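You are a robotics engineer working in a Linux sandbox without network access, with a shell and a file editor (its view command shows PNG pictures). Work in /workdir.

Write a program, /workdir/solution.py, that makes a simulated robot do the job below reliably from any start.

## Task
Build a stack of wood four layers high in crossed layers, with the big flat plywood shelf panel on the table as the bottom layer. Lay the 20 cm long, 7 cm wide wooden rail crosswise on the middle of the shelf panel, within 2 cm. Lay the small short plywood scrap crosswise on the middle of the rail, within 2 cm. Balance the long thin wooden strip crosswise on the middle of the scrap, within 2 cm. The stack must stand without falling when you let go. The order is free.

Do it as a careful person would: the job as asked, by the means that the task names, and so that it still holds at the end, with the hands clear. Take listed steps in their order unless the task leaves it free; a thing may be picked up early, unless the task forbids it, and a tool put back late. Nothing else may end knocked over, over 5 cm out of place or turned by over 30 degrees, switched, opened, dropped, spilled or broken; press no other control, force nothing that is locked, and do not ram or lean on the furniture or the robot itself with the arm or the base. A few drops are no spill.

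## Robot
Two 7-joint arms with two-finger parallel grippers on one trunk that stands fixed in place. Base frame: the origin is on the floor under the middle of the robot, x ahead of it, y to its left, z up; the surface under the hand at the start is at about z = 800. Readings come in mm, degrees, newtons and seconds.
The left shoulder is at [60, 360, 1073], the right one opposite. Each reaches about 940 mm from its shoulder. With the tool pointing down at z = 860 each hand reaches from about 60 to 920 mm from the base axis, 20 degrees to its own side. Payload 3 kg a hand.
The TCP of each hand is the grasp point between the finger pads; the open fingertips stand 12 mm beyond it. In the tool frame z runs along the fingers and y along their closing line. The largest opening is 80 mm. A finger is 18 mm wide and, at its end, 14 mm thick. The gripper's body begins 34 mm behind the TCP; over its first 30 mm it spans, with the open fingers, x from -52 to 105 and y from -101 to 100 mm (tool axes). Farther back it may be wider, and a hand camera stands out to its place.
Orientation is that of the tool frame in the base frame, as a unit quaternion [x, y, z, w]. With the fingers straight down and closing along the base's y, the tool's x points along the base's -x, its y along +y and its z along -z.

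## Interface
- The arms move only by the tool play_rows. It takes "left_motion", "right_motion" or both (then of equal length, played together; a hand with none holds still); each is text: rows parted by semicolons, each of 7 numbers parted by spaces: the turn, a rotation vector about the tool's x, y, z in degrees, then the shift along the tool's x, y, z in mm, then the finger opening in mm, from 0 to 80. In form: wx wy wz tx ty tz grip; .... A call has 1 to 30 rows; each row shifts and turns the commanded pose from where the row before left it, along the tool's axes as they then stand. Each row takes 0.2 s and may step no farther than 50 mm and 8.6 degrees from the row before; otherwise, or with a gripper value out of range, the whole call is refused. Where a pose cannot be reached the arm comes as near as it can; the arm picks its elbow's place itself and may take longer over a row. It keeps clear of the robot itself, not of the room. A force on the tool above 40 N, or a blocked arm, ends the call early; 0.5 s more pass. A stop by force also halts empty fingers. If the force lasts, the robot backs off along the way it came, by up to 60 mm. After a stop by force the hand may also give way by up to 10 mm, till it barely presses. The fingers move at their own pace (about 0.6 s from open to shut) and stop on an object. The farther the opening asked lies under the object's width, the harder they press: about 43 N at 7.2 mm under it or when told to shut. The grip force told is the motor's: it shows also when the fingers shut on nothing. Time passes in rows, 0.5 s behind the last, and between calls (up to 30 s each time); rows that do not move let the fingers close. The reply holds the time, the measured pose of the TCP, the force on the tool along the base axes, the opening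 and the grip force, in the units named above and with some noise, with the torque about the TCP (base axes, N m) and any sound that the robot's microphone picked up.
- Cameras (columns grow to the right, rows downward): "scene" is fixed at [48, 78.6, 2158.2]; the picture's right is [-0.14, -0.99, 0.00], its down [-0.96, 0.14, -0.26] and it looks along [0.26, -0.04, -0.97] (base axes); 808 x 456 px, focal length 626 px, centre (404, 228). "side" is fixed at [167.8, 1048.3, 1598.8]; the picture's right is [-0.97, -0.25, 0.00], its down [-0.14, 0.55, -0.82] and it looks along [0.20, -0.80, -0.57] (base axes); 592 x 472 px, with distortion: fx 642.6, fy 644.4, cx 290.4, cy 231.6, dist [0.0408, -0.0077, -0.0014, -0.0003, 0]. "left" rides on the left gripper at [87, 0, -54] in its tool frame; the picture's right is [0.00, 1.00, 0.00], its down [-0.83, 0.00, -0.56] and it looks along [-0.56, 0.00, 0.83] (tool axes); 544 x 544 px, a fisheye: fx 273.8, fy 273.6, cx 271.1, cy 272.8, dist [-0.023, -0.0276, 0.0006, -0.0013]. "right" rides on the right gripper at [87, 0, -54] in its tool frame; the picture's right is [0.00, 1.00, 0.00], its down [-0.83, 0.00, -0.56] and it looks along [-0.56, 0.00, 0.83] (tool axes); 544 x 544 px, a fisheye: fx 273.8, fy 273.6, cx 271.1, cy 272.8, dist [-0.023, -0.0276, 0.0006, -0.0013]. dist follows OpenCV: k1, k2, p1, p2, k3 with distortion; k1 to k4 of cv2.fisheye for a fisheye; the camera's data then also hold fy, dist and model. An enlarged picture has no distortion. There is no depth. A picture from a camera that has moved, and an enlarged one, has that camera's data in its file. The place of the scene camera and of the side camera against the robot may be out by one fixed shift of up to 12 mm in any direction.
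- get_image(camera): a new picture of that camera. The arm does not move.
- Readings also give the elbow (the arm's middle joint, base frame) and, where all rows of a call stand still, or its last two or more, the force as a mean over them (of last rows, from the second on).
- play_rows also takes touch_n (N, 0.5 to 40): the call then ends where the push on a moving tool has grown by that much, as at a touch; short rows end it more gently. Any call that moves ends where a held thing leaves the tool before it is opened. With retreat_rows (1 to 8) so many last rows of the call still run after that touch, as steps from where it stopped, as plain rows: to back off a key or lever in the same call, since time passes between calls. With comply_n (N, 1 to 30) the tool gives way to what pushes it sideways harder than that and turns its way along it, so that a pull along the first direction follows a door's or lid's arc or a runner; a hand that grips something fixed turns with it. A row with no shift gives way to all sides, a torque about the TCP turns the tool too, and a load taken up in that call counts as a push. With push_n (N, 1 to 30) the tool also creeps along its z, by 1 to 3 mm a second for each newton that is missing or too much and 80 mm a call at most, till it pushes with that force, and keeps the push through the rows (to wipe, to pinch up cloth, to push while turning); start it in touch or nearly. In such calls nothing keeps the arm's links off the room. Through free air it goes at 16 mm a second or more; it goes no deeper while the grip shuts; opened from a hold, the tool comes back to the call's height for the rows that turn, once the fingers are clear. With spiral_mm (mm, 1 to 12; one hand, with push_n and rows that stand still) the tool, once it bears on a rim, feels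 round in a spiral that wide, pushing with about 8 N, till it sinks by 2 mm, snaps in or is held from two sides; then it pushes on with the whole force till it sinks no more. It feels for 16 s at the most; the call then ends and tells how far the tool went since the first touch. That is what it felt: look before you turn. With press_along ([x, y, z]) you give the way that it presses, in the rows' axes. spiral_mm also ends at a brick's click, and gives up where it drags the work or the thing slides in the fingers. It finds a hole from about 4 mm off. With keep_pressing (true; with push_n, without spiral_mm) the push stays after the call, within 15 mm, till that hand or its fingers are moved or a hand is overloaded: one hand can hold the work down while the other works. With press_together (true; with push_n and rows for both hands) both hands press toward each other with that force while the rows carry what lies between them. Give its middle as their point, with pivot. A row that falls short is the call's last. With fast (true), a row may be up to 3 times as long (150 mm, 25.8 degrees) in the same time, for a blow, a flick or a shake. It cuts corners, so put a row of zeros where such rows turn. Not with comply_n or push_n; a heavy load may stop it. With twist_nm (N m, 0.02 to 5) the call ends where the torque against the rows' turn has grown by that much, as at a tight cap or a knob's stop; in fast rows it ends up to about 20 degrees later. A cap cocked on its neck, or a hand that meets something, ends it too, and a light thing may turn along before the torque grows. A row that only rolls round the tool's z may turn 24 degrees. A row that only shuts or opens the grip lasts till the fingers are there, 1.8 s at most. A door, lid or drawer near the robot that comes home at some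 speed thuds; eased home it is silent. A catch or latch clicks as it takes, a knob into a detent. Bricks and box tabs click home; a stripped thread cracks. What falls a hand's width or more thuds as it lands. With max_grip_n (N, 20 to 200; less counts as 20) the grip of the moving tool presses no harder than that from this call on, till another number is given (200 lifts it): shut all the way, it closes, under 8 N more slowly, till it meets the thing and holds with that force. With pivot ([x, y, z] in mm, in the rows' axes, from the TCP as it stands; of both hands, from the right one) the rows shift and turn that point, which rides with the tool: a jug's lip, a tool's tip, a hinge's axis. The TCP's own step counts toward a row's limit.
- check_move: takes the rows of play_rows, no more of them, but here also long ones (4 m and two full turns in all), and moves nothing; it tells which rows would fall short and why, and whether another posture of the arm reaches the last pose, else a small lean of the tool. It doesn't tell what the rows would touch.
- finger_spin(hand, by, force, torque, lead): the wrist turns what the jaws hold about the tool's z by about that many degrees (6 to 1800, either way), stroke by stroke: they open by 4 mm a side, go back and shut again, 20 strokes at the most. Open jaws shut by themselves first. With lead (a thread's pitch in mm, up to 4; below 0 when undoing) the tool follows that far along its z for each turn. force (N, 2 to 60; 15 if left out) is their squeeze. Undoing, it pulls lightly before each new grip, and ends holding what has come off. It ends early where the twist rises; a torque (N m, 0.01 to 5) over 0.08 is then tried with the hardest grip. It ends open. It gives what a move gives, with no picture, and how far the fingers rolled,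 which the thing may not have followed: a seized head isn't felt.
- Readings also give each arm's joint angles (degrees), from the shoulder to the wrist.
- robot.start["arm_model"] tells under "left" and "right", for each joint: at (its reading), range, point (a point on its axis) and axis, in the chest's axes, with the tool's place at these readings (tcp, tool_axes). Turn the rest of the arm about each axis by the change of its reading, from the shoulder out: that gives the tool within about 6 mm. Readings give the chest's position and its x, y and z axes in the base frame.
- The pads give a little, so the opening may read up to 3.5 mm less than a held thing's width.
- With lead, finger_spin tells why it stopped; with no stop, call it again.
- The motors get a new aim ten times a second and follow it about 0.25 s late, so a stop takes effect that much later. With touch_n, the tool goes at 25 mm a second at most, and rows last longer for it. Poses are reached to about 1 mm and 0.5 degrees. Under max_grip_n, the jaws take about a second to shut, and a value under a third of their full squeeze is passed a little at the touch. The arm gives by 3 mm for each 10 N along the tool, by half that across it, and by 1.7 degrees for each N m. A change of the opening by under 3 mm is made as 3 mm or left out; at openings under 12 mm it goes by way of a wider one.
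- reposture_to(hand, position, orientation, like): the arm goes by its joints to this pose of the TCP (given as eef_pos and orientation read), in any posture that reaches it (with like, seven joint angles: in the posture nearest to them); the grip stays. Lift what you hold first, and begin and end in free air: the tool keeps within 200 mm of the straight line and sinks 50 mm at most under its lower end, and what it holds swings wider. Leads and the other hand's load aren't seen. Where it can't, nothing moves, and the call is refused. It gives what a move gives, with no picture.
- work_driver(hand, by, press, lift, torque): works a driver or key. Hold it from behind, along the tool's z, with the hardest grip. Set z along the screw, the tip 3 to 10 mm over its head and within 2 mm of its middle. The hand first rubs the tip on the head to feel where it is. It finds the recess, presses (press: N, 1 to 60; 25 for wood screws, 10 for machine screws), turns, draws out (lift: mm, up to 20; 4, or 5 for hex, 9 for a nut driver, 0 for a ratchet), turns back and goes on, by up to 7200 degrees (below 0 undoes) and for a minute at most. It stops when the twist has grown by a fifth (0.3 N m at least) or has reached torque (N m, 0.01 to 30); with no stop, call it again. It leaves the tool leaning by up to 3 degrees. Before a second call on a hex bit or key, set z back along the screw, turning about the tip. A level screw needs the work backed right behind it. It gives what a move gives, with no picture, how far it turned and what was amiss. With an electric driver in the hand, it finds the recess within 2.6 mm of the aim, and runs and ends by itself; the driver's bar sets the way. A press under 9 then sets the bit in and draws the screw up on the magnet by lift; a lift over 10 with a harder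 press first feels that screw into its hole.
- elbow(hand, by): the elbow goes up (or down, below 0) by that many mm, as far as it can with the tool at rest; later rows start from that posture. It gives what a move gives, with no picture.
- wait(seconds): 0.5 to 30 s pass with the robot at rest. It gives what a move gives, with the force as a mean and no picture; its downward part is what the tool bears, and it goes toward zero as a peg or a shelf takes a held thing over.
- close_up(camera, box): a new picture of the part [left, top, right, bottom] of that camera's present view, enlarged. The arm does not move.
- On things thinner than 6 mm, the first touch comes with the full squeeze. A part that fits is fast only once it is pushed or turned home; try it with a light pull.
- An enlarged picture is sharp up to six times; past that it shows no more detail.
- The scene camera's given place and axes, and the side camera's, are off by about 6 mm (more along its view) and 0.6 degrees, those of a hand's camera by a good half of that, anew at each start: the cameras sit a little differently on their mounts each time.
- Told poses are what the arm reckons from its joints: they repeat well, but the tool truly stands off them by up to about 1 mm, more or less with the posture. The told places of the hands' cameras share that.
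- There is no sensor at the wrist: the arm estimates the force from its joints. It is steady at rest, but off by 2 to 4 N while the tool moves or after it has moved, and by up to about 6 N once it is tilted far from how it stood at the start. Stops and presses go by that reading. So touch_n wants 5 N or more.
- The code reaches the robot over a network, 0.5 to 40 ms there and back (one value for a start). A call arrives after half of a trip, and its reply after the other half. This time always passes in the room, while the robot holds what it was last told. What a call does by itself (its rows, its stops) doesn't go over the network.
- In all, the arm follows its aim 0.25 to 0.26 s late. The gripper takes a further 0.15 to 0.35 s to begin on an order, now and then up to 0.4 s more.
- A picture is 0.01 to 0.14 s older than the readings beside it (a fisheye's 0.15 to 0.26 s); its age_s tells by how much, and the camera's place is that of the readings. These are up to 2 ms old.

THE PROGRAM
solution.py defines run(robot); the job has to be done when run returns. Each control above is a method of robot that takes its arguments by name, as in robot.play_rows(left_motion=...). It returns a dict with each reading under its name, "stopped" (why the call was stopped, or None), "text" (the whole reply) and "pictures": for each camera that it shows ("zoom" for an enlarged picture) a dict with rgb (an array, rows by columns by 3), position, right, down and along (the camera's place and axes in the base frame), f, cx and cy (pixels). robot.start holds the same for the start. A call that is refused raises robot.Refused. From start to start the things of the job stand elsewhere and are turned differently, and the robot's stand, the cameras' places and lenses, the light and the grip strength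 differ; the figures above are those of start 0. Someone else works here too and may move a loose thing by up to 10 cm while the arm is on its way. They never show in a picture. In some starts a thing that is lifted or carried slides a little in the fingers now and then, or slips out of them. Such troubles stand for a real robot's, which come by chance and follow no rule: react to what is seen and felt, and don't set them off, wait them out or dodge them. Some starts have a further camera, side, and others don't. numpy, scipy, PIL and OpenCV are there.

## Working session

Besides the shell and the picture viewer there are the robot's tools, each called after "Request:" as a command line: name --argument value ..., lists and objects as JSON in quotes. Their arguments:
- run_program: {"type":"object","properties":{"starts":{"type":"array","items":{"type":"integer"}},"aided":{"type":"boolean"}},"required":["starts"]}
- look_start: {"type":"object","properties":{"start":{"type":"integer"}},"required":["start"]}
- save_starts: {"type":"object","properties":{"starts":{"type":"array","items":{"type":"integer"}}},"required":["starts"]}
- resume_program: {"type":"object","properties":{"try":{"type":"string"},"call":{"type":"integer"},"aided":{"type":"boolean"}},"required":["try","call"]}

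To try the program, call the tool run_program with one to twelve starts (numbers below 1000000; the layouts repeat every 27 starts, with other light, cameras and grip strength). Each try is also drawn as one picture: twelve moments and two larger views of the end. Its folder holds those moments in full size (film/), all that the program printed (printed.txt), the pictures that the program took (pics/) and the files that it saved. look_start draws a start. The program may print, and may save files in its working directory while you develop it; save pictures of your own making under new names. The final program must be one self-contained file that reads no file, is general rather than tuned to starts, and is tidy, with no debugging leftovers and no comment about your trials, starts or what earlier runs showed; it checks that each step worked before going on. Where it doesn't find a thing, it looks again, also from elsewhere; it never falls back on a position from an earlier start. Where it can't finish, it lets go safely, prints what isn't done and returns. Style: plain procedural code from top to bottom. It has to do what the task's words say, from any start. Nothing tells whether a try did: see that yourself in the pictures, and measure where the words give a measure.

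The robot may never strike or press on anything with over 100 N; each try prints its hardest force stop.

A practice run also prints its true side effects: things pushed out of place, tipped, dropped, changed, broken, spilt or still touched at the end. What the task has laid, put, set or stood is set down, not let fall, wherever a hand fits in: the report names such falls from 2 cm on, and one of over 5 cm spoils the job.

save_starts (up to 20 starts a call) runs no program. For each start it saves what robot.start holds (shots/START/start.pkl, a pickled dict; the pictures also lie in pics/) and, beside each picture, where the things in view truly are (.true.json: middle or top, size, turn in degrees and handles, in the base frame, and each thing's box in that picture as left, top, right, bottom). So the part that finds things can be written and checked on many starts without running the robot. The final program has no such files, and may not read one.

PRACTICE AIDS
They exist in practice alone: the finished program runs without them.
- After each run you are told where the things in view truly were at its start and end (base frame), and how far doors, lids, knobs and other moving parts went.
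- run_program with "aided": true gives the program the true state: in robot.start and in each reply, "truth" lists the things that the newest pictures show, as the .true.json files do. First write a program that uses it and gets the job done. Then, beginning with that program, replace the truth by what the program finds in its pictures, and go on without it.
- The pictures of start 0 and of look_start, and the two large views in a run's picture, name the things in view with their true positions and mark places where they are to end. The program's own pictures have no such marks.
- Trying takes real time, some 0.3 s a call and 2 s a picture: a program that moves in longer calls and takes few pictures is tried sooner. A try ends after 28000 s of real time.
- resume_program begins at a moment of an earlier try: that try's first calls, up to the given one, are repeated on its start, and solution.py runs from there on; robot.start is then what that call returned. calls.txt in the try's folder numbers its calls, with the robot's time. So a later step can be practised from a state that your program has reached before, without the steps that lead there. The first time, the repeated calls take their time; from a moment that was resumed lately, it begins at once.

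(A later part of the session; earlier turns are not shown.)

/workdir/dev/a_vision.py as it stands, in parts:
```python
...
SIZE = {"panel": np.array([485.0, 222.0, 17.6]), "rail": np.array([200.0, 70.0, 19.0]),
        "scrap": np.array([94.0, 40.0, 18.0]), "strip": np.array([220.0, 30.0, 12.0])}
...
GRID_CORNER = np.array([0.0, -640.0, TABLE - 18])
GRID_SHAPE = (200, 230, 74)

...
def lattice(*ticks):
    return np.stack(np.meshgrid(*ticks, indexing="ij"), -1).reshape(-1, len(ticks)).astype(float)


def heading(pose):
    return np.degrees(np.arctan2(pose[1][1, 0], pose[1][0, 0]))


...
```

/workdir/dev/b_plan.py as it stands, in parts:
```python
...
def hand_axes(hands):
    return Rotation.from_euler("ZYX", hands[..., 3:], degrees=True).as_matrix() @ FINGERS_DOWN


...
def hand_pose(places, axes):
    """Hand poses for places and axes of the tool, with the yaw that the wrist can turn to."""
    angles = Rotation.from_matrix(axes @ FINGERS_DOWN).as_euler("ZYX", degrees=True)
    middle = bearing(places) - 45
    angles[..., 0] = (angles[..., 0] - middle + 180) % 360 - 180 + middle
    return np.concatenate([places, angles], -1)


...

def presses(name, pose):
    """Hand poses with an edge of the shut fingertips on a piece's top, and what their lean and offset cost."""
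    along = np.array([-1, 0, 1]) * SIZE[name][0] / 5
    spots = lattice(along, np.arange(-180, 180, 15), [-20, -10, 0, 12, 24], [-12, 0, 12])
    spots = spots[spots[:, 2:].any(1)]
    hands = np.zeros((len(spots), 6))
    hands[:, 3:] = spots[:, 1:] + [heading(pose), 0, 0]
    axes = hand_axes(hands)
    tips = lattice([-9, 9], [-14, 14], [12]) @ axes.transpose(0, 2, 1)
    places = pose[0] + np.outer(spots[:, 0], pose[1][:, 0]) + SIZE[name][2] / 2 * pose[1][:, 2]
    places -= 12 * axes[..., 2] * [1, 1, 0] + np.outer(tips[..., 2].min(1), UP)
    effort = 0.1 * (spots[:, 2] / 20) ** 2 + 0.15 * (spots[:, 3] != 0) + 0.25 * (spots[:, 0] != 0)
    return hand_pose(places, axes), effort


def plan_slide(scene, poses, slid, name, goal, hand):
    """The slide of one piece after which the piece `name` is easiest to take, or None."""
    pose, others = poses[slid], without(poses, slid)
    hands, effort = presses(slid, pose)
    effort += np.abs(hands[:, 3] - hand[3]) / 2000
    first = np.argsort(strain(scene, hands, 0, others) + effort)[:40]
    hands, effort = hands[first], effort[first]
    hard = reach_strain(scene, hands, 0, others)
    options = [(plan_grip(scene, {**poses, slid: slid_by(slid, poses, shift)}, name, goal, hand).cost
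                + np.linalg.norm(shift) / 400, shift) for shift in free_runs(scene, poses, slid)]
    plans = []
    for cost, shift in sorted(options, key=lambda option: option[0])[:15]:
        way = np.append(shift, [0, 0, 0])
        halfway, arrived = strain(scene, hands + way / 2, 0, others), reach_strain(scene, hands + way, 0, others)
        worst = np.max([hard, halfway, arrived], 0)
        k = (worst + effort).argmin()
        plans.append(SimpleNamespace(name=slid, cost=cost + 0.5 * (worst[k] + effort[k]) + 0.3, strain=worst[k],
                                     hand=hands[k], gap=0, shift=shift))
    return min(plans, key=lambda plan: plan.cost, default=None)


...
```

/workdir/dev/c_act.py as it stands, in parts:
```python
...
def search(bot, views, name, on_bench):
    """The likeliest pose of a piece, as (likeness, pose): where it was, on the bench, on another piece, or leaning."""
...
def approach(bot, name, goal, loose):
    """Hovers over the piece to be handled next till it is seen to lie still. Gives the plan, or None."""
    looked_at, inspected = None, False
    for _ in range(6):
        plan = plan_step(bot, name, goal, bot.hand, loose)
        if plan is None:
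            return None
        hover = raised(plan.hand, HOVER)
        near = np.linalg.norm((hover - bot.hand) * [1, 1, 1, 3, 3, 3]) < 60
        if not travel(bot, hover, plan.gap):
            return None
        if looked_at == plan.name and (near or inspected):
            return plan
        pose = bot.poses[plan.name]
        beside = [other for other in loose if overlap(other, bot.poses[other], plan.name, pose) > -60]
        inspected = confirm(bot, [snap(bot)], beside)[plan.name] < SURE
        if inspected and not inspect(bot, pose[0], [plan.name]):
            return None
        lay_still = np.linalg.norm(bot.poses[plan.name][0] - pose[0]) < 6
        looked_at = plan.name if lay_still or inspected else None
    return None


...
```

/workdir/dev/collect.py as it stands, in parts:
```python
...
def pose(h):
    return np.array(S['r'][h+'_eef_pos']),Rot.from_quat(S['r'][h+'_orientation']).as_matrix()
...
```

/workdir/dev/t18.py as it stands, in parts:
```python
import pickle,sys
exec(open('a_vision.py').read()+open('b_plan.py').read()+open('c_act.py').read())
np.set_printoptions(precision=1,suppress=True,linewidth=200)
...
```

Request:
run_program --starts '[142,155,137,151,166,144]' --aided true

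```text
start 142: the program ran to its end; ended at 822 s after 533 calls; force stops 5, the hardest at 40 N; side effects: none; picture: runs/029_start142/film.png
truly, at the start (base frame, mm): fir rail middle [406.0, 396.0, 809.0], turned -180.0 degrees; plywood shelf panel middle [367.0, -100.0, 809.0], turned 94.0 degrees; plywood scrap middle [614.0, 377.0, 809.0], turned 180.0 degrees; fir trim strip middle [535.0, 298.0, 806.0], turned 180.0 degrees; brad nailer middle [606.0, 109.0, 966.0], turned 78.0 degrees; beige brad nailer trigger middle [600.0, 81.0, 960.0], slid to -0.0 (shut 0.0, open 7.0); beige brad nailer depth dial middle [647.0, 199.0, 1068.0], turned to 90.0 degrees (shut 0.0, open 180.0); beige brad nailer safety tip middle [632.0, 232.0, 1058.0], slid to -0.0 (shut 0.0, open 7.0); pack two left latch middle [556.0, 67.0, 824.0], turned to -0.0 degrees (shut 0.0, open 8.0); battery pack middle [595.0, 59.0, 821.0], turned 78.0 degrees; beige impact driver square bit middle [727.0, 92.0, 1008.0], turned to 0.0 degrees (shut 0.0, open 360.0); pack two right latch middle [634.0, 51.0, 824.0], turned to -0.0 degrees (shut 0.0, open 8.0); tape measure middle [565.0, 215.0, 833.0], turned 160.0 degrees; screw carton lid middle [706.0, 267.0, 1035.0], turned to 147.1 degrees (shut 0.0, open 175.0); glue bottle cap middle [709.0, 60.0, 817.0], turned -12.0 degrees; glue bottle middle [695.0, -6.0, 817.0], turned -12.0 degrees
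truly, at the end (base frame, mm): fir rail middle [409.0, 398.0, 809.0], turned -142.0 degrees; plywood shelf panel middle [367.0, -100.0, 809.0], turned 94.0 degrees; plywood scrap middle [614.0, 377.0, 809.0], turned 180.0 degrees; fir trim strip middle [535.0, 298.0, 806.0], turned 180.0 degrees; tape measure middle [565.0, 215.0, 833.0], turned 160.0 degrees; beige brad nailer safety tip middle [632.0, 232.0, 1058.0], slid to -0.0 (shut 0.0, open 7.0); screw carton lid middle [706.0, 267.0, 1035.0], turned to 147.1 degrees (shut 0.0, open 175.0); beige brad nailer depth dial middle [647.0, 199.0, 1068.0], turned to 90.0 degrees (shut 0.0, open 180.0); pack two left latch middle [556.0, 67.0, 824.0], turned to -0.0 degrees (shut 0.0, open 8.0); brad nailer middle [606.0, 109.0, 966.0], turned 78.0 degrees; battery pack middle [595.0, 59.0, 821.0], turned 78.0 degrees; screw carton middle [788.0, 249.0, 903.0], turned 77.0 degrees; pack two right latch middle [634.0, 51.0, 824.0], turned to -0.0 degrees (shut 0.0, open 8.0); screw carton second flap middle [799.0, 293.0, 1023.0], turned to 36.0 degrees (shut 0.0, open 170.0)
truly, parts that move: beige brad nailer trigger slides from 0 (shut) to 7 (open) mm: -0 at the start, -0 to -0 on the way, -0 at the end; beige brad nailer depth dial turns from 0 (shut) to 180 (open) degrees: 90 at the start, 90 to 90 on the way, 90 at the end; beige brad nailer safety tip slides from 0 (shut) to 7 (open) mm: -0 at the start, -0 to -0 on the way, -0 at the end; pack two left latch turns from 0 (shut) to 8 (open) degrees: -0 at the start, -0 to -0 on the way, -0 at the end; beige impact driver square bit turns from 0 (shut) to 360 (open) degrees: 0 at the start, 0 to 0 on the way, 0 at the end; pack two right latch turns from 0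 (shut) to 8 (open) degrees: -0 at the start, -0 to -0 on the way, -0 at the end; screw carton lid turns from 0 (shut) to 175 (open) degrees: 147.1 at the start, 147.1 to 147.1 on the way, 147.1 at the end; screw carton second flap turns from 0 (shut) to 170 (open) degrees: 36 at the start, 36 to 36 on the way, 36 at the end
{'edge': 56, 'corner': 56, 'open': 56} {'edge': [5.9, 5.2, 10.0, 9.2], 'corner': [], 'open': [14.1]}

start 155: the program ran to its end; ended at 815 s after 532 calls; force stops 4, the hardest at 40 N; side effects: none; picture: runs/029_start155/film.png
truly, at the start (base frame, mm): fir rail middle [351.0, 334.0, 809.0], turned 180.0 degrees; plywood shelf panel middle [410.0, -170.0, 809.0], turned 90.0 degrees; plywood scrap middle [426.0, 184.0, 809.0], turned 180.0 degrees; fir trim strip middle [409.0, 247.0, 806.0], turned 180.0 degrees; brad nailer middle [606.0, 59.0, 966.0], turned 78.0 degrees; beige brad nailer trigger middle [600.0, 31.0, 960.0], slid to -0.0 (shut 0.0, open 7.0); pack two left latch middle [556.0, 17.0, 824.0], turned to -0.0 degrees (shut 0.0, open 8.0); battery pack middle [595.0, 9.0, 821.0], turned 78.0 degrees; beige impact driver square bit middle [727.0, 42.0, 1008.0], turned to 0.0 degrees (shut 0.0, open 360.0); beige brad nailer depth dial middle [647.0, 149.0, 1068.0], turned to 90.0 degrees (shut 0.0, open 180.0); pack two right latch middle [634.0, 1.0, 824.0], turned to -0.0 degrees (shut 0.0, open 8.0); beige brad nailer safety tip middle [632.0, 182.0, 1058.0], slid to -0.0 (shut 0.0, open 7.0); screw carton lid middle [706.0, 217.0, 1035.0], turned to 147.1 degrees (shut 0.0, open 175.0); glue bottle middle [695.0, -56.0, 817.0], turned -12.0 degrees; beige impact driver direction switch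 middle [783.0, -61.0, 971.0], slid to 4.0 (shut -4.0, open 4.0); beige impact driver trigger middle [785.0, -57.0, 949.0], slid to -0.0 (shut 0.0, open 7.0)
truly, at the end (base frame, mm): fir rail middle [432.0, 353.0, 809.0], turned -158.0 degrees; plywood shelf panel middle [410.0, -170.0, 809.0], turned 90.0 degrees; plywood scrap middle [426.0, 184.0, 809.0], turned 180.0 degrees; fir trim strip middle [409.0, 247.0, 806.0], turned -180.0 degrees; tape measure middle [565.0, 165.0, 833.0], turned 160.0 degrees; beige brad nailer safety tip middle [632.0, 182.0, 1058.0], slid to -0.0 (shut 0.0, open 7.0); screw carton lid middle [706.0, 217.0, 1035.0], turned to 147.1 degrees (shut 0.0, open 175.0); beige brad nailer depth dial middle [647.0, 149.0, 1068.0], turned to 90.0 degrees (shut 0.0, open 180.0); pack two left latch middle [556.0, 17.0, 824.0], turned to -0.0 degrees (shut 0.0, open 8.0); brad nailer middle [606.0, 59.0, 966.0], turned 78.0 degrees; battery pack middle [595.0, 9.0, 821.0], turned 78.0 degrees; screw carton middle [788.0, 199.0, 903.0], turned 77.0 degrees; pack two right latch middle [634.0, 1.0, 824.0], turned to -0.0 degrees (shut 0.0, open 8.0); screw carton second flap middle [799.0, 243.0, 1023.0], turned to 36.0 degrees (shut 0.0, open 170.0); screw carton first flap middle [778.0, 147.0, 1030.0], turned to 55.0 degrees (shut 0.0, open 170.0); glue bottle cap middle [709.0, 10.0, 817.0], turned -12.0 degrees
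truly, parts that move: beige brad nailer trigger slides from 0 (shut) to 7 (open) mm: -0 at the start, -0 to -0 on the way, -0 at the end; pack two left latch turns from 0 (shut) to 8 (open) degrees: -0 at the start, -0 to -0 on the way, -0 at the end; beige impact driver square bit turns from 0 (shut) to 360 (open) degrees: 0 at the start, 0 to 0 on the way, 0 at the end; beige brad nailer depth dial turns from 0 (shut) to 180 (open) degrees: 90 at the start, 90 to 90 on the way, 90 at the end; pack two right latch turns from 0 (shut) to 8 (open) degrees: -0 at the start, -0 to -0 on the way, -0 at the end; beige brad nailer safety tip slides from 0 (shut) to 7 (open) mm: -0 at the start, -0 to -0 on the way, -0 at the end; screw carton lid turns from 0 (shut) to 175 (open) degrees: 147.1 at the start, 147.1 to 147.1 on the way, 147.1 at the end; beige impact driver direction switch slides from -4 (shut) to 4 (open) mm: 4 at the start, 4 to 4 on the way, 4 at the end
{'edge': 56, 'corner': 56, 'open': 56} {'edge': [2.6, 6.7, 0.7, 0.0], 'corner': [], 'open': []}

start 137: the program ran to its end; ended at 805 s after 532 calls; force stops 5, the hardest at 40 N; side effects: none; picture: runs/029_start137/film.png
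truly, at the start (base frame, mm): fir rail middle [413.0, 324.0, 809.0], turned -180.0 degrees; plywood shelf panel middle [410.0, -120.0, 809.0], turned 90.0 degrees; plywood scrap middle [639.0, 304.0, 809.0], turned 180.0 degrees; fir trim strip middle [522.0, 417.0, 806.0], turned 180.0 degrees; brad nailer middle [606.0, 109.0, 966.0], turned 78.0 degrees; beige brad nailer trigger middle [600.0, 81.0, 960.0], slid to -0.0 (shut 0.0, open 7.0); beige brad nailer depth dial middle [647.0, 199.0, 1068.0], turned to 90.0 degrees (shut 0.0, open 180.0); beige brad nailer safety tip middle [632.0, 232.0, 1058.0], slid to -0.0 (shut 0.0, open 7.0); pack two left latch middle [556.0, 67.0, 824.0], turned to -0.0 degrees (shut 0.0, open 8.0); battery pack middle [595.0, 59.0, 821.0], turned 78.0 degrees; beige impact driver square bit middle [727.0, 92.0, 1008.0], turned to 0.0 degrees (shut 0.0, open 360.0); tape measure middle [565.0, 215.0, 833.0], turned 160.0 degrees; screw carton lid middle [706.0, 267.0, 1035.0], turned to 147.1 degrees (shut 0.0, open 175.0); glue bottle middle [695.0, -6.0, 817.0], turned -12.0 degrees; beige impact driver trigger middle [785.0, -7.0, 949.0], slid to -0.0 (shut 0.0, open 7.0); glue bottle cap middle [709.0, 60.0, 817.0], turned -12.0 degrees
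truly, at the end (base frame, mm): fir rail middle [366.0, 287.0, 809.0], turned -162.0 degrees; plywood shelf panel middle [410.0, -120.0, 809.0], turned 90.0 degrees; plywood scrap middle [639.0, 304.0, 809.0], turned 180.0 degrees; fir trim strip middle [522.0, 417.0, 806.0], turned 180.0 degrees; tape measure middle [565.0, 215.0, 833.0], turned 160.0 degrees; pack two left latch middle [556.0, 67.0, 824.0], turned to -0.0 degrees (shut 0.0, open 8.0); battery pack middle [595.0, 59.0, 821.0], turned 78.0 degrees; brad nailer middle [606.0, 109.0, 966.0], turned 78.0 degrees; beige brad nailer safety tip middle [632.0, 232.0, 1058.0], slid to -0.0 (shut 0.0, open 7.0); beige brad nailer depth dial middle [647.0, 199.0, 1068.0], turned to 90.0 degrees (shut 0.0, open 180.0); screw carton lid middle [706.0, 267.0, 1035.0], turned to 147.1 degrees (shut 0.0, open 175.0); glue bottle cap middle [709.0, 60.0, 817.0], turned -12.0 degrees; screw carton middle [788.0, 249.0, 903.0], turned 77.0 degrees; beige impact driver square bit middle [727.0, 92.0, 1008.0], turned to 0.0 degrees (shut 0.0, open 360.0); glue bottle middle [695.0, -6.0, 817.0], turned -12.0 degrees
truly, parts that move: beige brad nailer trigger slides from 0 (shut) to 7 (open) mm: -0 at the start, -0 to -0 on the way, -0 at the end; beige brad nailer depth dial turns from 0 (shut) to 180 (open) degrees: 90 at the start, 90 to 90 on the way, 90 at the end; beige brad nailer safety tip slides from 0 (shut) to 7 (open) mm: -0 at the start, -0 to -0 on the way, -0 at the end; pack two left latch turns from 0 (shut) to 8 (open) degrees: -0 at the start, -0 to -0 on the way, -0 at the end; beige impact driver square bit turns from 0 (shut) to 360 (open) degrees: 0 at the start, 0 to 0 on the way, 0 at the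 end; screw carton lid turns from 0 (shut) to 175 (open) degrees: 147.1 at the start, 147.1 to 147.1 on the way, 147.1 at the end; beige impact driver trigger slides from 0 (shut) to 7 (open) mm: -0 at the start, -0 to -0 on the way, -0 at the end; screw carton second flap turns from 0 (shut) to 170 (open) degrees: 36 at the start, 36 to 36 on the way, 36 at the end
{'edge': 56, 'corner': 56, 'open': 56} {'edge': [9.9, 8.7, 0.0, 0.0, 6.5], 'corner': [], 'open': []}

start 151: the program ran to its end; ended at 797 s after 533 calls; force stops 7, the hardest at 40 N; side effects: none; picture: runs/029_start151/film.png
truly, at the start (base frame, mm): fir rail middle [440.0, 334.0, 809.0], turned -180.0 degrees; plywood shelf panel middle [410.0, -170.0, 809.0], turned 90.0 degrees; plywood scrap middle [638.0, 337.0, 809.0], turned 180.0 degrees; fir trim strip middle [489.0, 226.0, 806.0], turned 180.0 degrees; brad nailer middle [606.0, 59.0, 966.0], turned 78.0 degrees; beige brad nailer trigger middle [600.0, 31.0, 960.0], slid to -0.0 (shut 0.0, open 7.0); pack two left latch middle [556.0, 17.0, 824.0], turned to -0.0 degrees (shut 0.0, open 8.0); beige brad nailer depth dial middle [647.0, 149.0, 1068.0], turned to 90.0 degrees (shut 0.0, open 180.0); beige brad nailer safety tip middle [632.0, 182.0, 1058.0], slid to -0.0 (shut 0.0, open 7.0); battery pack middle [595.0, 9.0, 821.0], turned 78.0 degrees; pack two right latch middle [634.0, 1.0, 824.0], turned to -0.0 degrees (shut 0.0, open 8.0); beige impact driver square bit middle [727.0, 42.0, 1008.0], turned to 0.0 degrees (shut 0.0, open 360.0); tape measure middle [565.0, 165.0, 833.0], turned 160.0 degrees; screw carton lid middle [706.0, 217.0, 1035.0], turned to 147.1 degrees (shut 0.0, open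 175.0); glue bottle cap middle [709.0, 10.0, 817.0], turned -12.0 degrees; glue bottle middle [695.0, -56.0, 817.0], turned -12.0 degrees
truly, at the end (base frame, mm): fir rail middle [445.0, 335.0, 809.0], turned 151.0 degrees; plywood shelf panel middle [410.0, -170.0, 809.0], turned 90.0 degrees; plywood scrap middle [638.0, 337.0, 809.0], turned 180.0 degrees; fir trim strip middle [489.0, 223.0, 806.0], turned 179.0 degrees; tape measure middle [565.0, 165.0, 833.0], turned 160.0 degrees; beige brad nailer safety tip middle [632.0, 182.0, 1058.0], slid to -0.0 (shut 0.0, open 7.0); screw carton lid middle [706.0, 217.0, 1035.0], turned to 147.1 degrees (shut 0.0, open 175.0); pack two left latch middle [556.0, 17.0, 824.0], turned to -0.0 degrees (shut 0.0, open 8.0); beige brad nailer depth dial middle [647.0, 149.0, 1068.0], turned to 90.0 degrees (shut 0.0, open 180.0); brad nailer middle [606.0, 59.0, 966.0], turned 78.0 degrees; battery pack middle [595.0, 9.0, 821.0], turned 78.0 degrees; screw carton middle [788.0, 199.0, 903.0], turned 77.0 degrees; pack two right latch middle [634.0, 1.0, 824.0], turned to -0.0 degrees (shut 0.0, open 8.0); screw carton second flap middle [799.0, 243.0, 1023.0], turned to 36.0 degrees (shut 0.0, open 170.0); screw carton first flap middle [778.0, 147.0, 1030.0], turned to 55.0 degrees (shut 0.0, open 170.0); glue bottle cap middle [709.0, 10.0, 817.0], turned -12.0 degrees
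truly, parts that move: beige brad nailer trigger slides from 0 (shut) to 7 (open) mm: -0 at the start, -0 to -0 on the way, -0 at the end; pack two left latch turns from 0 (shut) to 8 (open) degrees: -0 at the start, -0 to -0 on the way, -0 at the end; beige brad nailer depth dial turns from 0 (shut) to 180 (open) degrees: 90 at the start, 90 to 90 on the way, 90 at the end; beige brad nailer safety tip slides from 0 (shut) to 7 (open) mm: -0 at the start, -0 to -0 on the way, -0 at the end; pack two right latch turns from 0 (shut) to 8 (open) degrees: -0 at the start, -0 to -0 on the way, -0 at the end; beige impact driver square bit turns from 0 (shut) to 360 (open) degrees: 0 at the start, 0 to 0 on the way, 0 at the end; screw carton lid turns from 0 (shut) to 175 (open) degrees: 147.1 at the start, 147.1 to 147.1 on the way, 147.1 at the end; screw carton second flap turns from 0 (shut) to 170 (open) degrees: 36 at the start, 36 to 36 on the way, 36 at the end
{'edge': 56, 'corner': 56, 'open': 56} {'edge': [0.0, 0.0, 6.2, 10.0, 0.0, 0.0], 'corner': [], 'open': [14.2]}

start 166: the program ran to its end; ended at 800 s after 533 calls; force stops 2, the hardest at 40 N; side effects: none; picture: runs/029_start166/film.png
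truly, at the start (base frame, mm): fir rail middle [426.0, 297.0, 809.0], turned -180.0 degrees; plywood shelf panel middle [372.0, -119.0, 809.0], turned 89.0 degrees; plywood scrap middle [716.0, 356.0, 809.0], turned -180.0 degrees; fir trim strip middle [457.0, 233.0, 806.0], turned -180.0 degrees; brad nailer middle [606.0, 60.0, 966.0], turned 78.0 degrees; beige brad nailer trigger middle [600.0, 32.0, 960.0], slid to -0.0 (shut 0.0, open 7.0); beige brad nailer depth dial middle [647.0, 149.0, 1068.0], turned to 90.0 degrees (shut 0.0, open 180.0); beige brad nailer safety tip middle [632.0, 182.0, 1058.0], slid to -0.0 (shut 0.0, open 7.0); beige impact driver square bit middle [727.0, 42.0, 1008.0], turned to 0.0 degrees (shut 0.0, open 360.0); pack two left latch middle [556.0, 17.0, 824.0], turned to -0.0 degrees (shut 0.0, open 8.0); battery pack middle [595.0, 9.0, 821.0], turned 78.0 degrees; tape measure middle [565.0, 165.0, 833.0], turned 160.0 degrees; screw carton lid middle [706.0, 217.0, 1035.0], turned to 147.1 degrees (shut 0.0, open 175.0); screw carton first flap middle [778.0, 148.0, 1030.0], turned to 55.0 degrees (shut 0.0, open 170.0); impact driver middle [788.0, -61.0, 942.0], turned 121.0 degrees; glue bottle cap middle [709.0, 11.0, 817.0], turned -12.0 degrees
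truly, at the end (base frame, mm): fir rail middle [424.0, 294.0, 809.0], turned 141.0 degrees; plywood shelf panel middle [372.0, -119.0, 809.0], turned 89.0 degrees; plywood scrap middle [716.0, 356.0, 809.0], turned -180.0 degrees; fir trim strip middle [462.0, 179.0, 806.0], turned -163.0 degrees; tape measure middle [566.0, 160.0, 833.0], turned 165.0 degrees; beige brad nailer safety tip middle [632.0, 182.0, 1058.0], slid to -0.0 (shut 0.0, open 7.0); pack two left latch middle [556.0, 17.0, 824.0], turned to -0.0 degrees (shut 0.0, open 8.0); brad nailer middle [606.0, 60.0, 966.0], turned 78.0 degrees; beige brad nailer depth dial middle [647.0, 149.0, 1068.0], turned to 90.0 degrees (shut 0.0, open 180.0); battery pack middle [595.0, 9.0, 821.0], turned 78.0 degrees; screw carton lid middle [706.0, 217.0, 1035.0], turned to 147.1 degrees (shut 0.0, open 175.0); screw carton middle [788.0, 199.0, 903.0], turned 78.0 degrees; glue bottle cap middle [709.0, 11.0, 817.0], turned -12.0 degrees; screw carton second flap middle [799.0, 244.0, 1023.0], turned to 36.0 degrees (shut 0.0, open 170.0); screw carton first flap middle [778.0, 148.0, 1030.0], turned to 55.0 degrees (shut 0.0, open 170.0); beige impact driver square bit middle [727.0, 42.0, 1008.0], turned to 0.0 degrees (shut 0.0, open 360.0)
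truly, parts that move: beige brad nailer trigger slides from 0 (shut) to 7 (open) mm: -0 at the start, -0 to -0 on the way, -0 at the end; beige brad nailer depth dial turns from 0 (shut) to 180 (open) degrees: 90 at the start, 90 to 90 on the way, 90 at the end; beige brad nailer safety tip slides from 0 (shut) to 7 (open) mm: -0 at the start, -0 to -0 on the way, -0 at the end; beige impact driver square bit turns from 0 (shut) to 360 (open) degrees: 0 at the start, 0 to 0 on the way, 0 at the end; pack two left latch turns from 0 (shut) to 8 (open) degrees: -0 at the start, -0 to -0 on the way, -0 at the end; screw carton lid turns from 0 (shut) to 175 (open) degrees: 147.1 at the start, 147.1 to 147.1 on the way, 147.1 at the end; screw carton first flap turns from 0 (shut) to 170 (open) degrees: 55 at the start, 55 to 55 on the way, 55 at the end; screw carton second flap turns from 0 (shut) to 170 (open) degrees: 36 at the start, 36 to 36 on the way, 36 at the end
{'edge': 56, 'corner': 56, 'open': 56} {'edge': [0.0, 9.1], 'corner': [], 'open': []}

start 144: the program ran to its end; ended at 815 s after 533 calls; force stops 1, the hardest at 40 N; side effects: none; picture: runs/029_start144/film.png
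truly, at the start (base frame, mm): fir rail middle [366.0, 179.0, 809.0], turned -180.0 degrees; plywood shelf panel middle [410.0, -120.0, 809.0], turned 90.0 degrees; plywood scrap middle [699.0, 407.0, 809.0], turned -180.0 degrees; fir trim strip middle [365.0, 317.0, 806.0], turned -180.0 degrees; brad nailer middle [606.0, 110.0, 966.0], turned 78.0 degrees; beige brad nailer trigger middle [600.0, 82.0, 960.0], slid to -0.0 (shut 0.0, open 7.0); pack two left latch middle [556.0, 67.0, 824.0], turned to -0.0 degrees (shut 0.0, open 8.0); battery pack middle [595.0, 59.0, 821.0], turned 78.0 degrees; beige brad nailer depth dial middle [647.0, 199.0, 1068.0], turned to 90.0 degrees (shut 0.0, open 180.0); beige impact driver square bit middle [727.0, 92.0, 1008.0], turned to 0.0 degrees (shut 0.0, open 360.0); pack two right latch middle [634.0, 51.0, 824.0], turned to -0.0 degrees (shut 0.0, open 8.0); beige brad nailer safety tip middle [632.0, 232.0, 1058.0], slid to -0.0 (shut 0.0, open 7.0); tape measure middle [565.0, 215.0, 833.0], turned 160.0 degrees; glue bottle middle [695.0, -5.0, 817.0], turned -12.0 degrees; beige impact driver trigger middle [786.0, -6.0, 949.0], slid to -0.0 (shut 0.0, open 7.0); glue bottle cap middle [709.0, 61.0, 817.0], turned -12.0 degrees
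truly, at the end (base frame, mm): fir rail middle [372.0, 181.0, 809.0], turned 176.0 degrees; plywood shelf panel middle [410.0, -120.0, 809.0], turned 90.0 degrees; plywood scrap middle [699.0, 407.0, 809.0], turned -180.0 degrees; fir trim strip middle [365.0, 317.0, 806.0], turned -180.0 degrees; tape measure middle [565.0, 215.0, 833.0], turned 160.0 degrees; pack two left latch middle [556.0, 67.0, 824.0], turned to -0.0 degrees (shut 0.0, open 8.0); battery pack middle [595.0, 59.0, 821.0], turned 78.0 degrees; brad nailer middle [606.0, 110.0, 966.0], turned 78.0 degrees; pack two right latch middle [634.0, 51.0, 824.0], turned to -0.0 degrees (shut 0.0, open 8.0); beige brad nailer safety tip middle [632.0, 232.0, 1058.0], slid to -0.0 (shut 0.0, open 7.0); beige brad nailer depth dial middle [647.0, 199.0, 1068.0], turned to 90.0 degrees (shut 0.0, open 180.0); glue bottle cap middle [709.0, 61.0, 817.0], turned -12.0 degrees; screw carton lid middle [706.0, 267.0, 1035.0], turned to 147.1 degrees (shut 0.0, open 175.0); glue bottle middle [695.0, -5.0, 817.0], turned -12.0 degrees; beige impact driver square bit middle [727.0, 92.0, 1008.0], turned to 0.0 degrees (shut 0.0, open 360.0); screw carton middle [788.0, 249.0, 903.0], turned 78.0 degrees
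truly, parts that move: beige brad nailer trigger slides from 0 (shut) to 7 (open) mm: -0 at the start, -0 to -0 on the way, -0 at the end; pack two left latch turns from 0 (shut) to 8 (open) degrees: -0 at the start, -0 to -0 on the way, -0 at the end; beige brad nailer depth dial turns from 0 (shut) to 180 (open) degrees: 90 at the start, 90 to 90 on the way, 90 at the end; beige impact driver square bit turns from 0 (shut) to 360 (open) degrees: 0 at the start, 0 to 0 on the way, 0 at the end; pack two right latch turns from 0 (shut) to 8 (open) degrees: -0 at the start, -0 to -0 on the way, -0 at the end; beige brad nailer safety tip slides from 0 (shut) to 7 (open) mm: -0 at the start, -0 to -0 on the way, -0 at the end; beige impact driver trigger slides from 0 (shut) to 7 (open) mm: -0 at the start, -0 to -0 on the way, -0 at the end; screw carton lid turns from 0 (shut) to 175 (open) degrees: 147.1 at the start, 147.1 to 147.1 on the way, 147.1 at the end
{'edge': 56, 'corner': 56, 'open': 56} {'edge': [0.0], 'corner': [], 'open': []}
```

```bash
cd /workdir/dev; cp b_plan.py old/b_plan_edge.py; python - <<'E'
s=open('b_plan.py').read()
old=s[s.index('def presses('):s.index('def plan_slide(')]
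new='''def presses(name, pose):
    """Hand poses with one corner of the shut fingertips on a piece's top, and what their lean and offset cost."""
    ways = lattice([-0.22, 0, 0.22], [-0.32, 0, 0.32], np.arange(-180, 180, 15), [-20, -10, 12, 24], [-12, -4, 4, 12])
    spots = pose[0] + np.column_stack([ways[:, :2], np.full(len(ways), 0.5)]) * SIZE[name] @ pose[1].T
    axes = hand_axes(np.column_stack([spots, ways[:, 2:] + [heading(pose), 0, 0]]))
    corners = lattice([-9, 9], [-14, 14], [12]) @ axes.transpose(0, 2, 1)
    lowest = corners[np.arange(len(ways)), corners[..., 2].argmin(1)]
    effort = (ways / [0.22, 0.32, 1, 20, 12]) ** 2 @ [0.25, 0.15, 0, 0.1, 0.1]
    return hand_pose(spots - lowest, axes), effort


'''
open('b_plan.py','w').write(s.replace(old,new))
E
cat > t19.py <<'E'
import pickle,sys,glob,time,re
def load(b):
    g={}; exec(open('a_vision.py').read()+open(b).read()+open('c_act.py').read(),g); return g
A,B=load('old/b_plan_edge.py'),load('b_plan.py')
import numpy as np
from types import SimpleNamespace
np.set_printoptions(precision=0,suppress=True,linewidth=200)
seen=set()
for f in sorted(glob.glob('../runs/*/dev.pkl'),reverse=True):
    st=int(re.search(r'start(\d+)',f).group(1))
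    if st%27 in seen: continue
    try: D=pickle.load(open(f,'rb')); c,b=D['maps'][0]
    except Exception: continue
    e=[p for p in D['pics'][12:] if len(p['poses'])==4]
    if not e or c.shape!=A['GRID_SHAPE']: continue
    seen.add(st%27); e=e[0]
    poses=dict(e['poses'])
    for n in ('rail','scrap','strip'):
        sc=SimpleNamespace(clutter=c.astype('f4'),bench=b,poses=poses,random=np.random.default_rng(0))
        goal=A['goal_of'](n,poses); out=[]
        for G in (A,B):
            p=G['plan_step'](sc,n,goal,np.array([500,250,1000,0,0,0.]),G['LAYERS'][G['LAYERS'].index(n):])
            out.append('NONE' if p is None else None if p.shift is None else '%s cost %.2f strain %.2f %s %s'%(p.name,p.cost,p.strain,p.hand,p.shift[:2]))
        if any(out): print('L',st%27,n,'| old',out[0],'| new',out[1],flush=True)
        poses={**poses,n:goal}
print(sorted(seen))
E
python t19.py
```

```text
L 21 scrap | old scrap cost 1.59 strain 1.20 [645. 315. 834. -75. -10.  12.] [-30.  30.] | new scrap cost 1.51 strain 1.06 [640. 314. 833. -45. -20.  -4.] [-39.  16.]
L 17 scrap | old scrap cost 0.61 strain 0.27 [569. 266. 831. -60. -10.   0.] [ 0. 42.] | new scrap cost 0.55 strain 0.16 [573. 278. 832.  15. -10.   4.] [ 0. 42.]
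L 4 rail | old rail cost 0.38 strain 0.00 [427. 296. 833.   0.  12.   0.] [ 6. 15.] | new rail cost 0.39 strain 0.00 [419. 283. 834.   0.  12.  -4.] [ 6. 15.]
L 3 scrap | old scrap cost 0.77 strain 0.20 [705. 342. 831. -30. -10.   0.] [-60.   0.] | new scrap cost 0.78 strain 0.07 [717. 362. 832. -30. -10.   4.] [-60.   0.]
L 3 strip | old strip cost 0.58 strain 0.00 [541. 248. 826. -90. -20.   0.] [ 0. 80.] | new strip cost 0.59 strain 0.01 [ 528.  244.  827. -105.  -20.   -4.] [ 0. 80.]
L 9 rail | old rail cost 0.37 strain 0.00 [368. 178. 833.  -0.  12.  -0.] [0. 8.] | new rail cost 0.37 strain 0.00 [360. 165. 834.  -0.  12.  -4.] [0. 8.]
L 23 scrap | old scrap cost 0.56 strain 0.00 [573. 258. 831. -75. -10.   0.] [23. 55.] | new scrap cost 0.56 strain 0.00 [565. 244. 832. -60. -10.  -4.] [23. 55.]
L 11 strip | old strip cost 0.51 strain 0.00 [478. 269. 826.  60.  12.  -0.] [23. 55.] | new strip cost 0.51 strain 0.00 [482. 281. 827. -45.  12.   4.] [23. 55.]
L 7 strip | old strip cost 0.55 strain 0.01 [ 535.  300.  825. -105.  -10.    0.] [31. 74.] | new strip cost 0.56 strain 0.03 [ 520.  295.  826. -105.  -10.   -4.] [31. 74.]
L 10 rail | old rail cost 0.37 strain 0.00 [365. 177. 833.  -0.  12.   0.] [0. 8.] | new rail cost 0.38 strain 0.00 [356. 190. 834.  -0.  12.   4.] [0. 8.]
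L 8 scrap | old scrap cost 0.91 strain 0.29 [736. 415. 834. -45. -10.  12.] [-42.   0.] | new scrap cost 1.07 strain 0.53 [749. 434. 834. -30. -10.  12.] [-60.   0.]
L 25 rail | old rail cost 0.49 strain 0.00 [486. 295. 833. -45.  12.   0.] [-39. -16.] | new rail cost 0.49 strain 0.00 [472. 289. 834. -30.  12.  -4.] [-39. -16.]
L 25 scrap | old scrap cost 1.28 strain 1.00 [696. 361. 833. -75.   0.  12.] [-80.   0.] | new scrap cost 1.20 strain 0.66 [707. 381. 834. -30. -10.  12.] [-60.   0.]
L 2 scrap | old scrap cost 0.96 strain 0.37 [ 617.  305.  833. -150.    0.   12.] [ 0. 42.] | new scrap cost 0.69 strain 0.11 [644. 329. 832.   0. -10.   4.] [ 0. 42.]
L 13 scrap | old scrap cost 0.85 strain 0.32 [536. 289. 831. -90. -10.   0.] [-105.    0.] | new scrap cost 0.84 strain 0.14 [525. 290. 832. -75. -10.  -4.] [-105.    0.]
L 0 rail | old rail cost 0.36 strain 0.00 [308. 129. 833.  -0.  12.   0.] [6. 6.] | new rail cost 0.37 strain 0.00 [299. 116. 834.  -0.  12.  -4.] [6. 6.]
L 0 scrap | old scrap cost 1.08 strain 0.75 [640. 326. 832. -45. -20.   0.] [-39.  16.] | new scrap cost 0.95 strain 0.42 [655. 341. 832. -45. -10.   4.] [-55.  23.]
[0, 1, 2, 3, 4, 5, 6, 7, 8, 9, 10, 11, 13, 14, 15, 16, 17, 19, 20, 21, 22, 23, 25, 26]
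```

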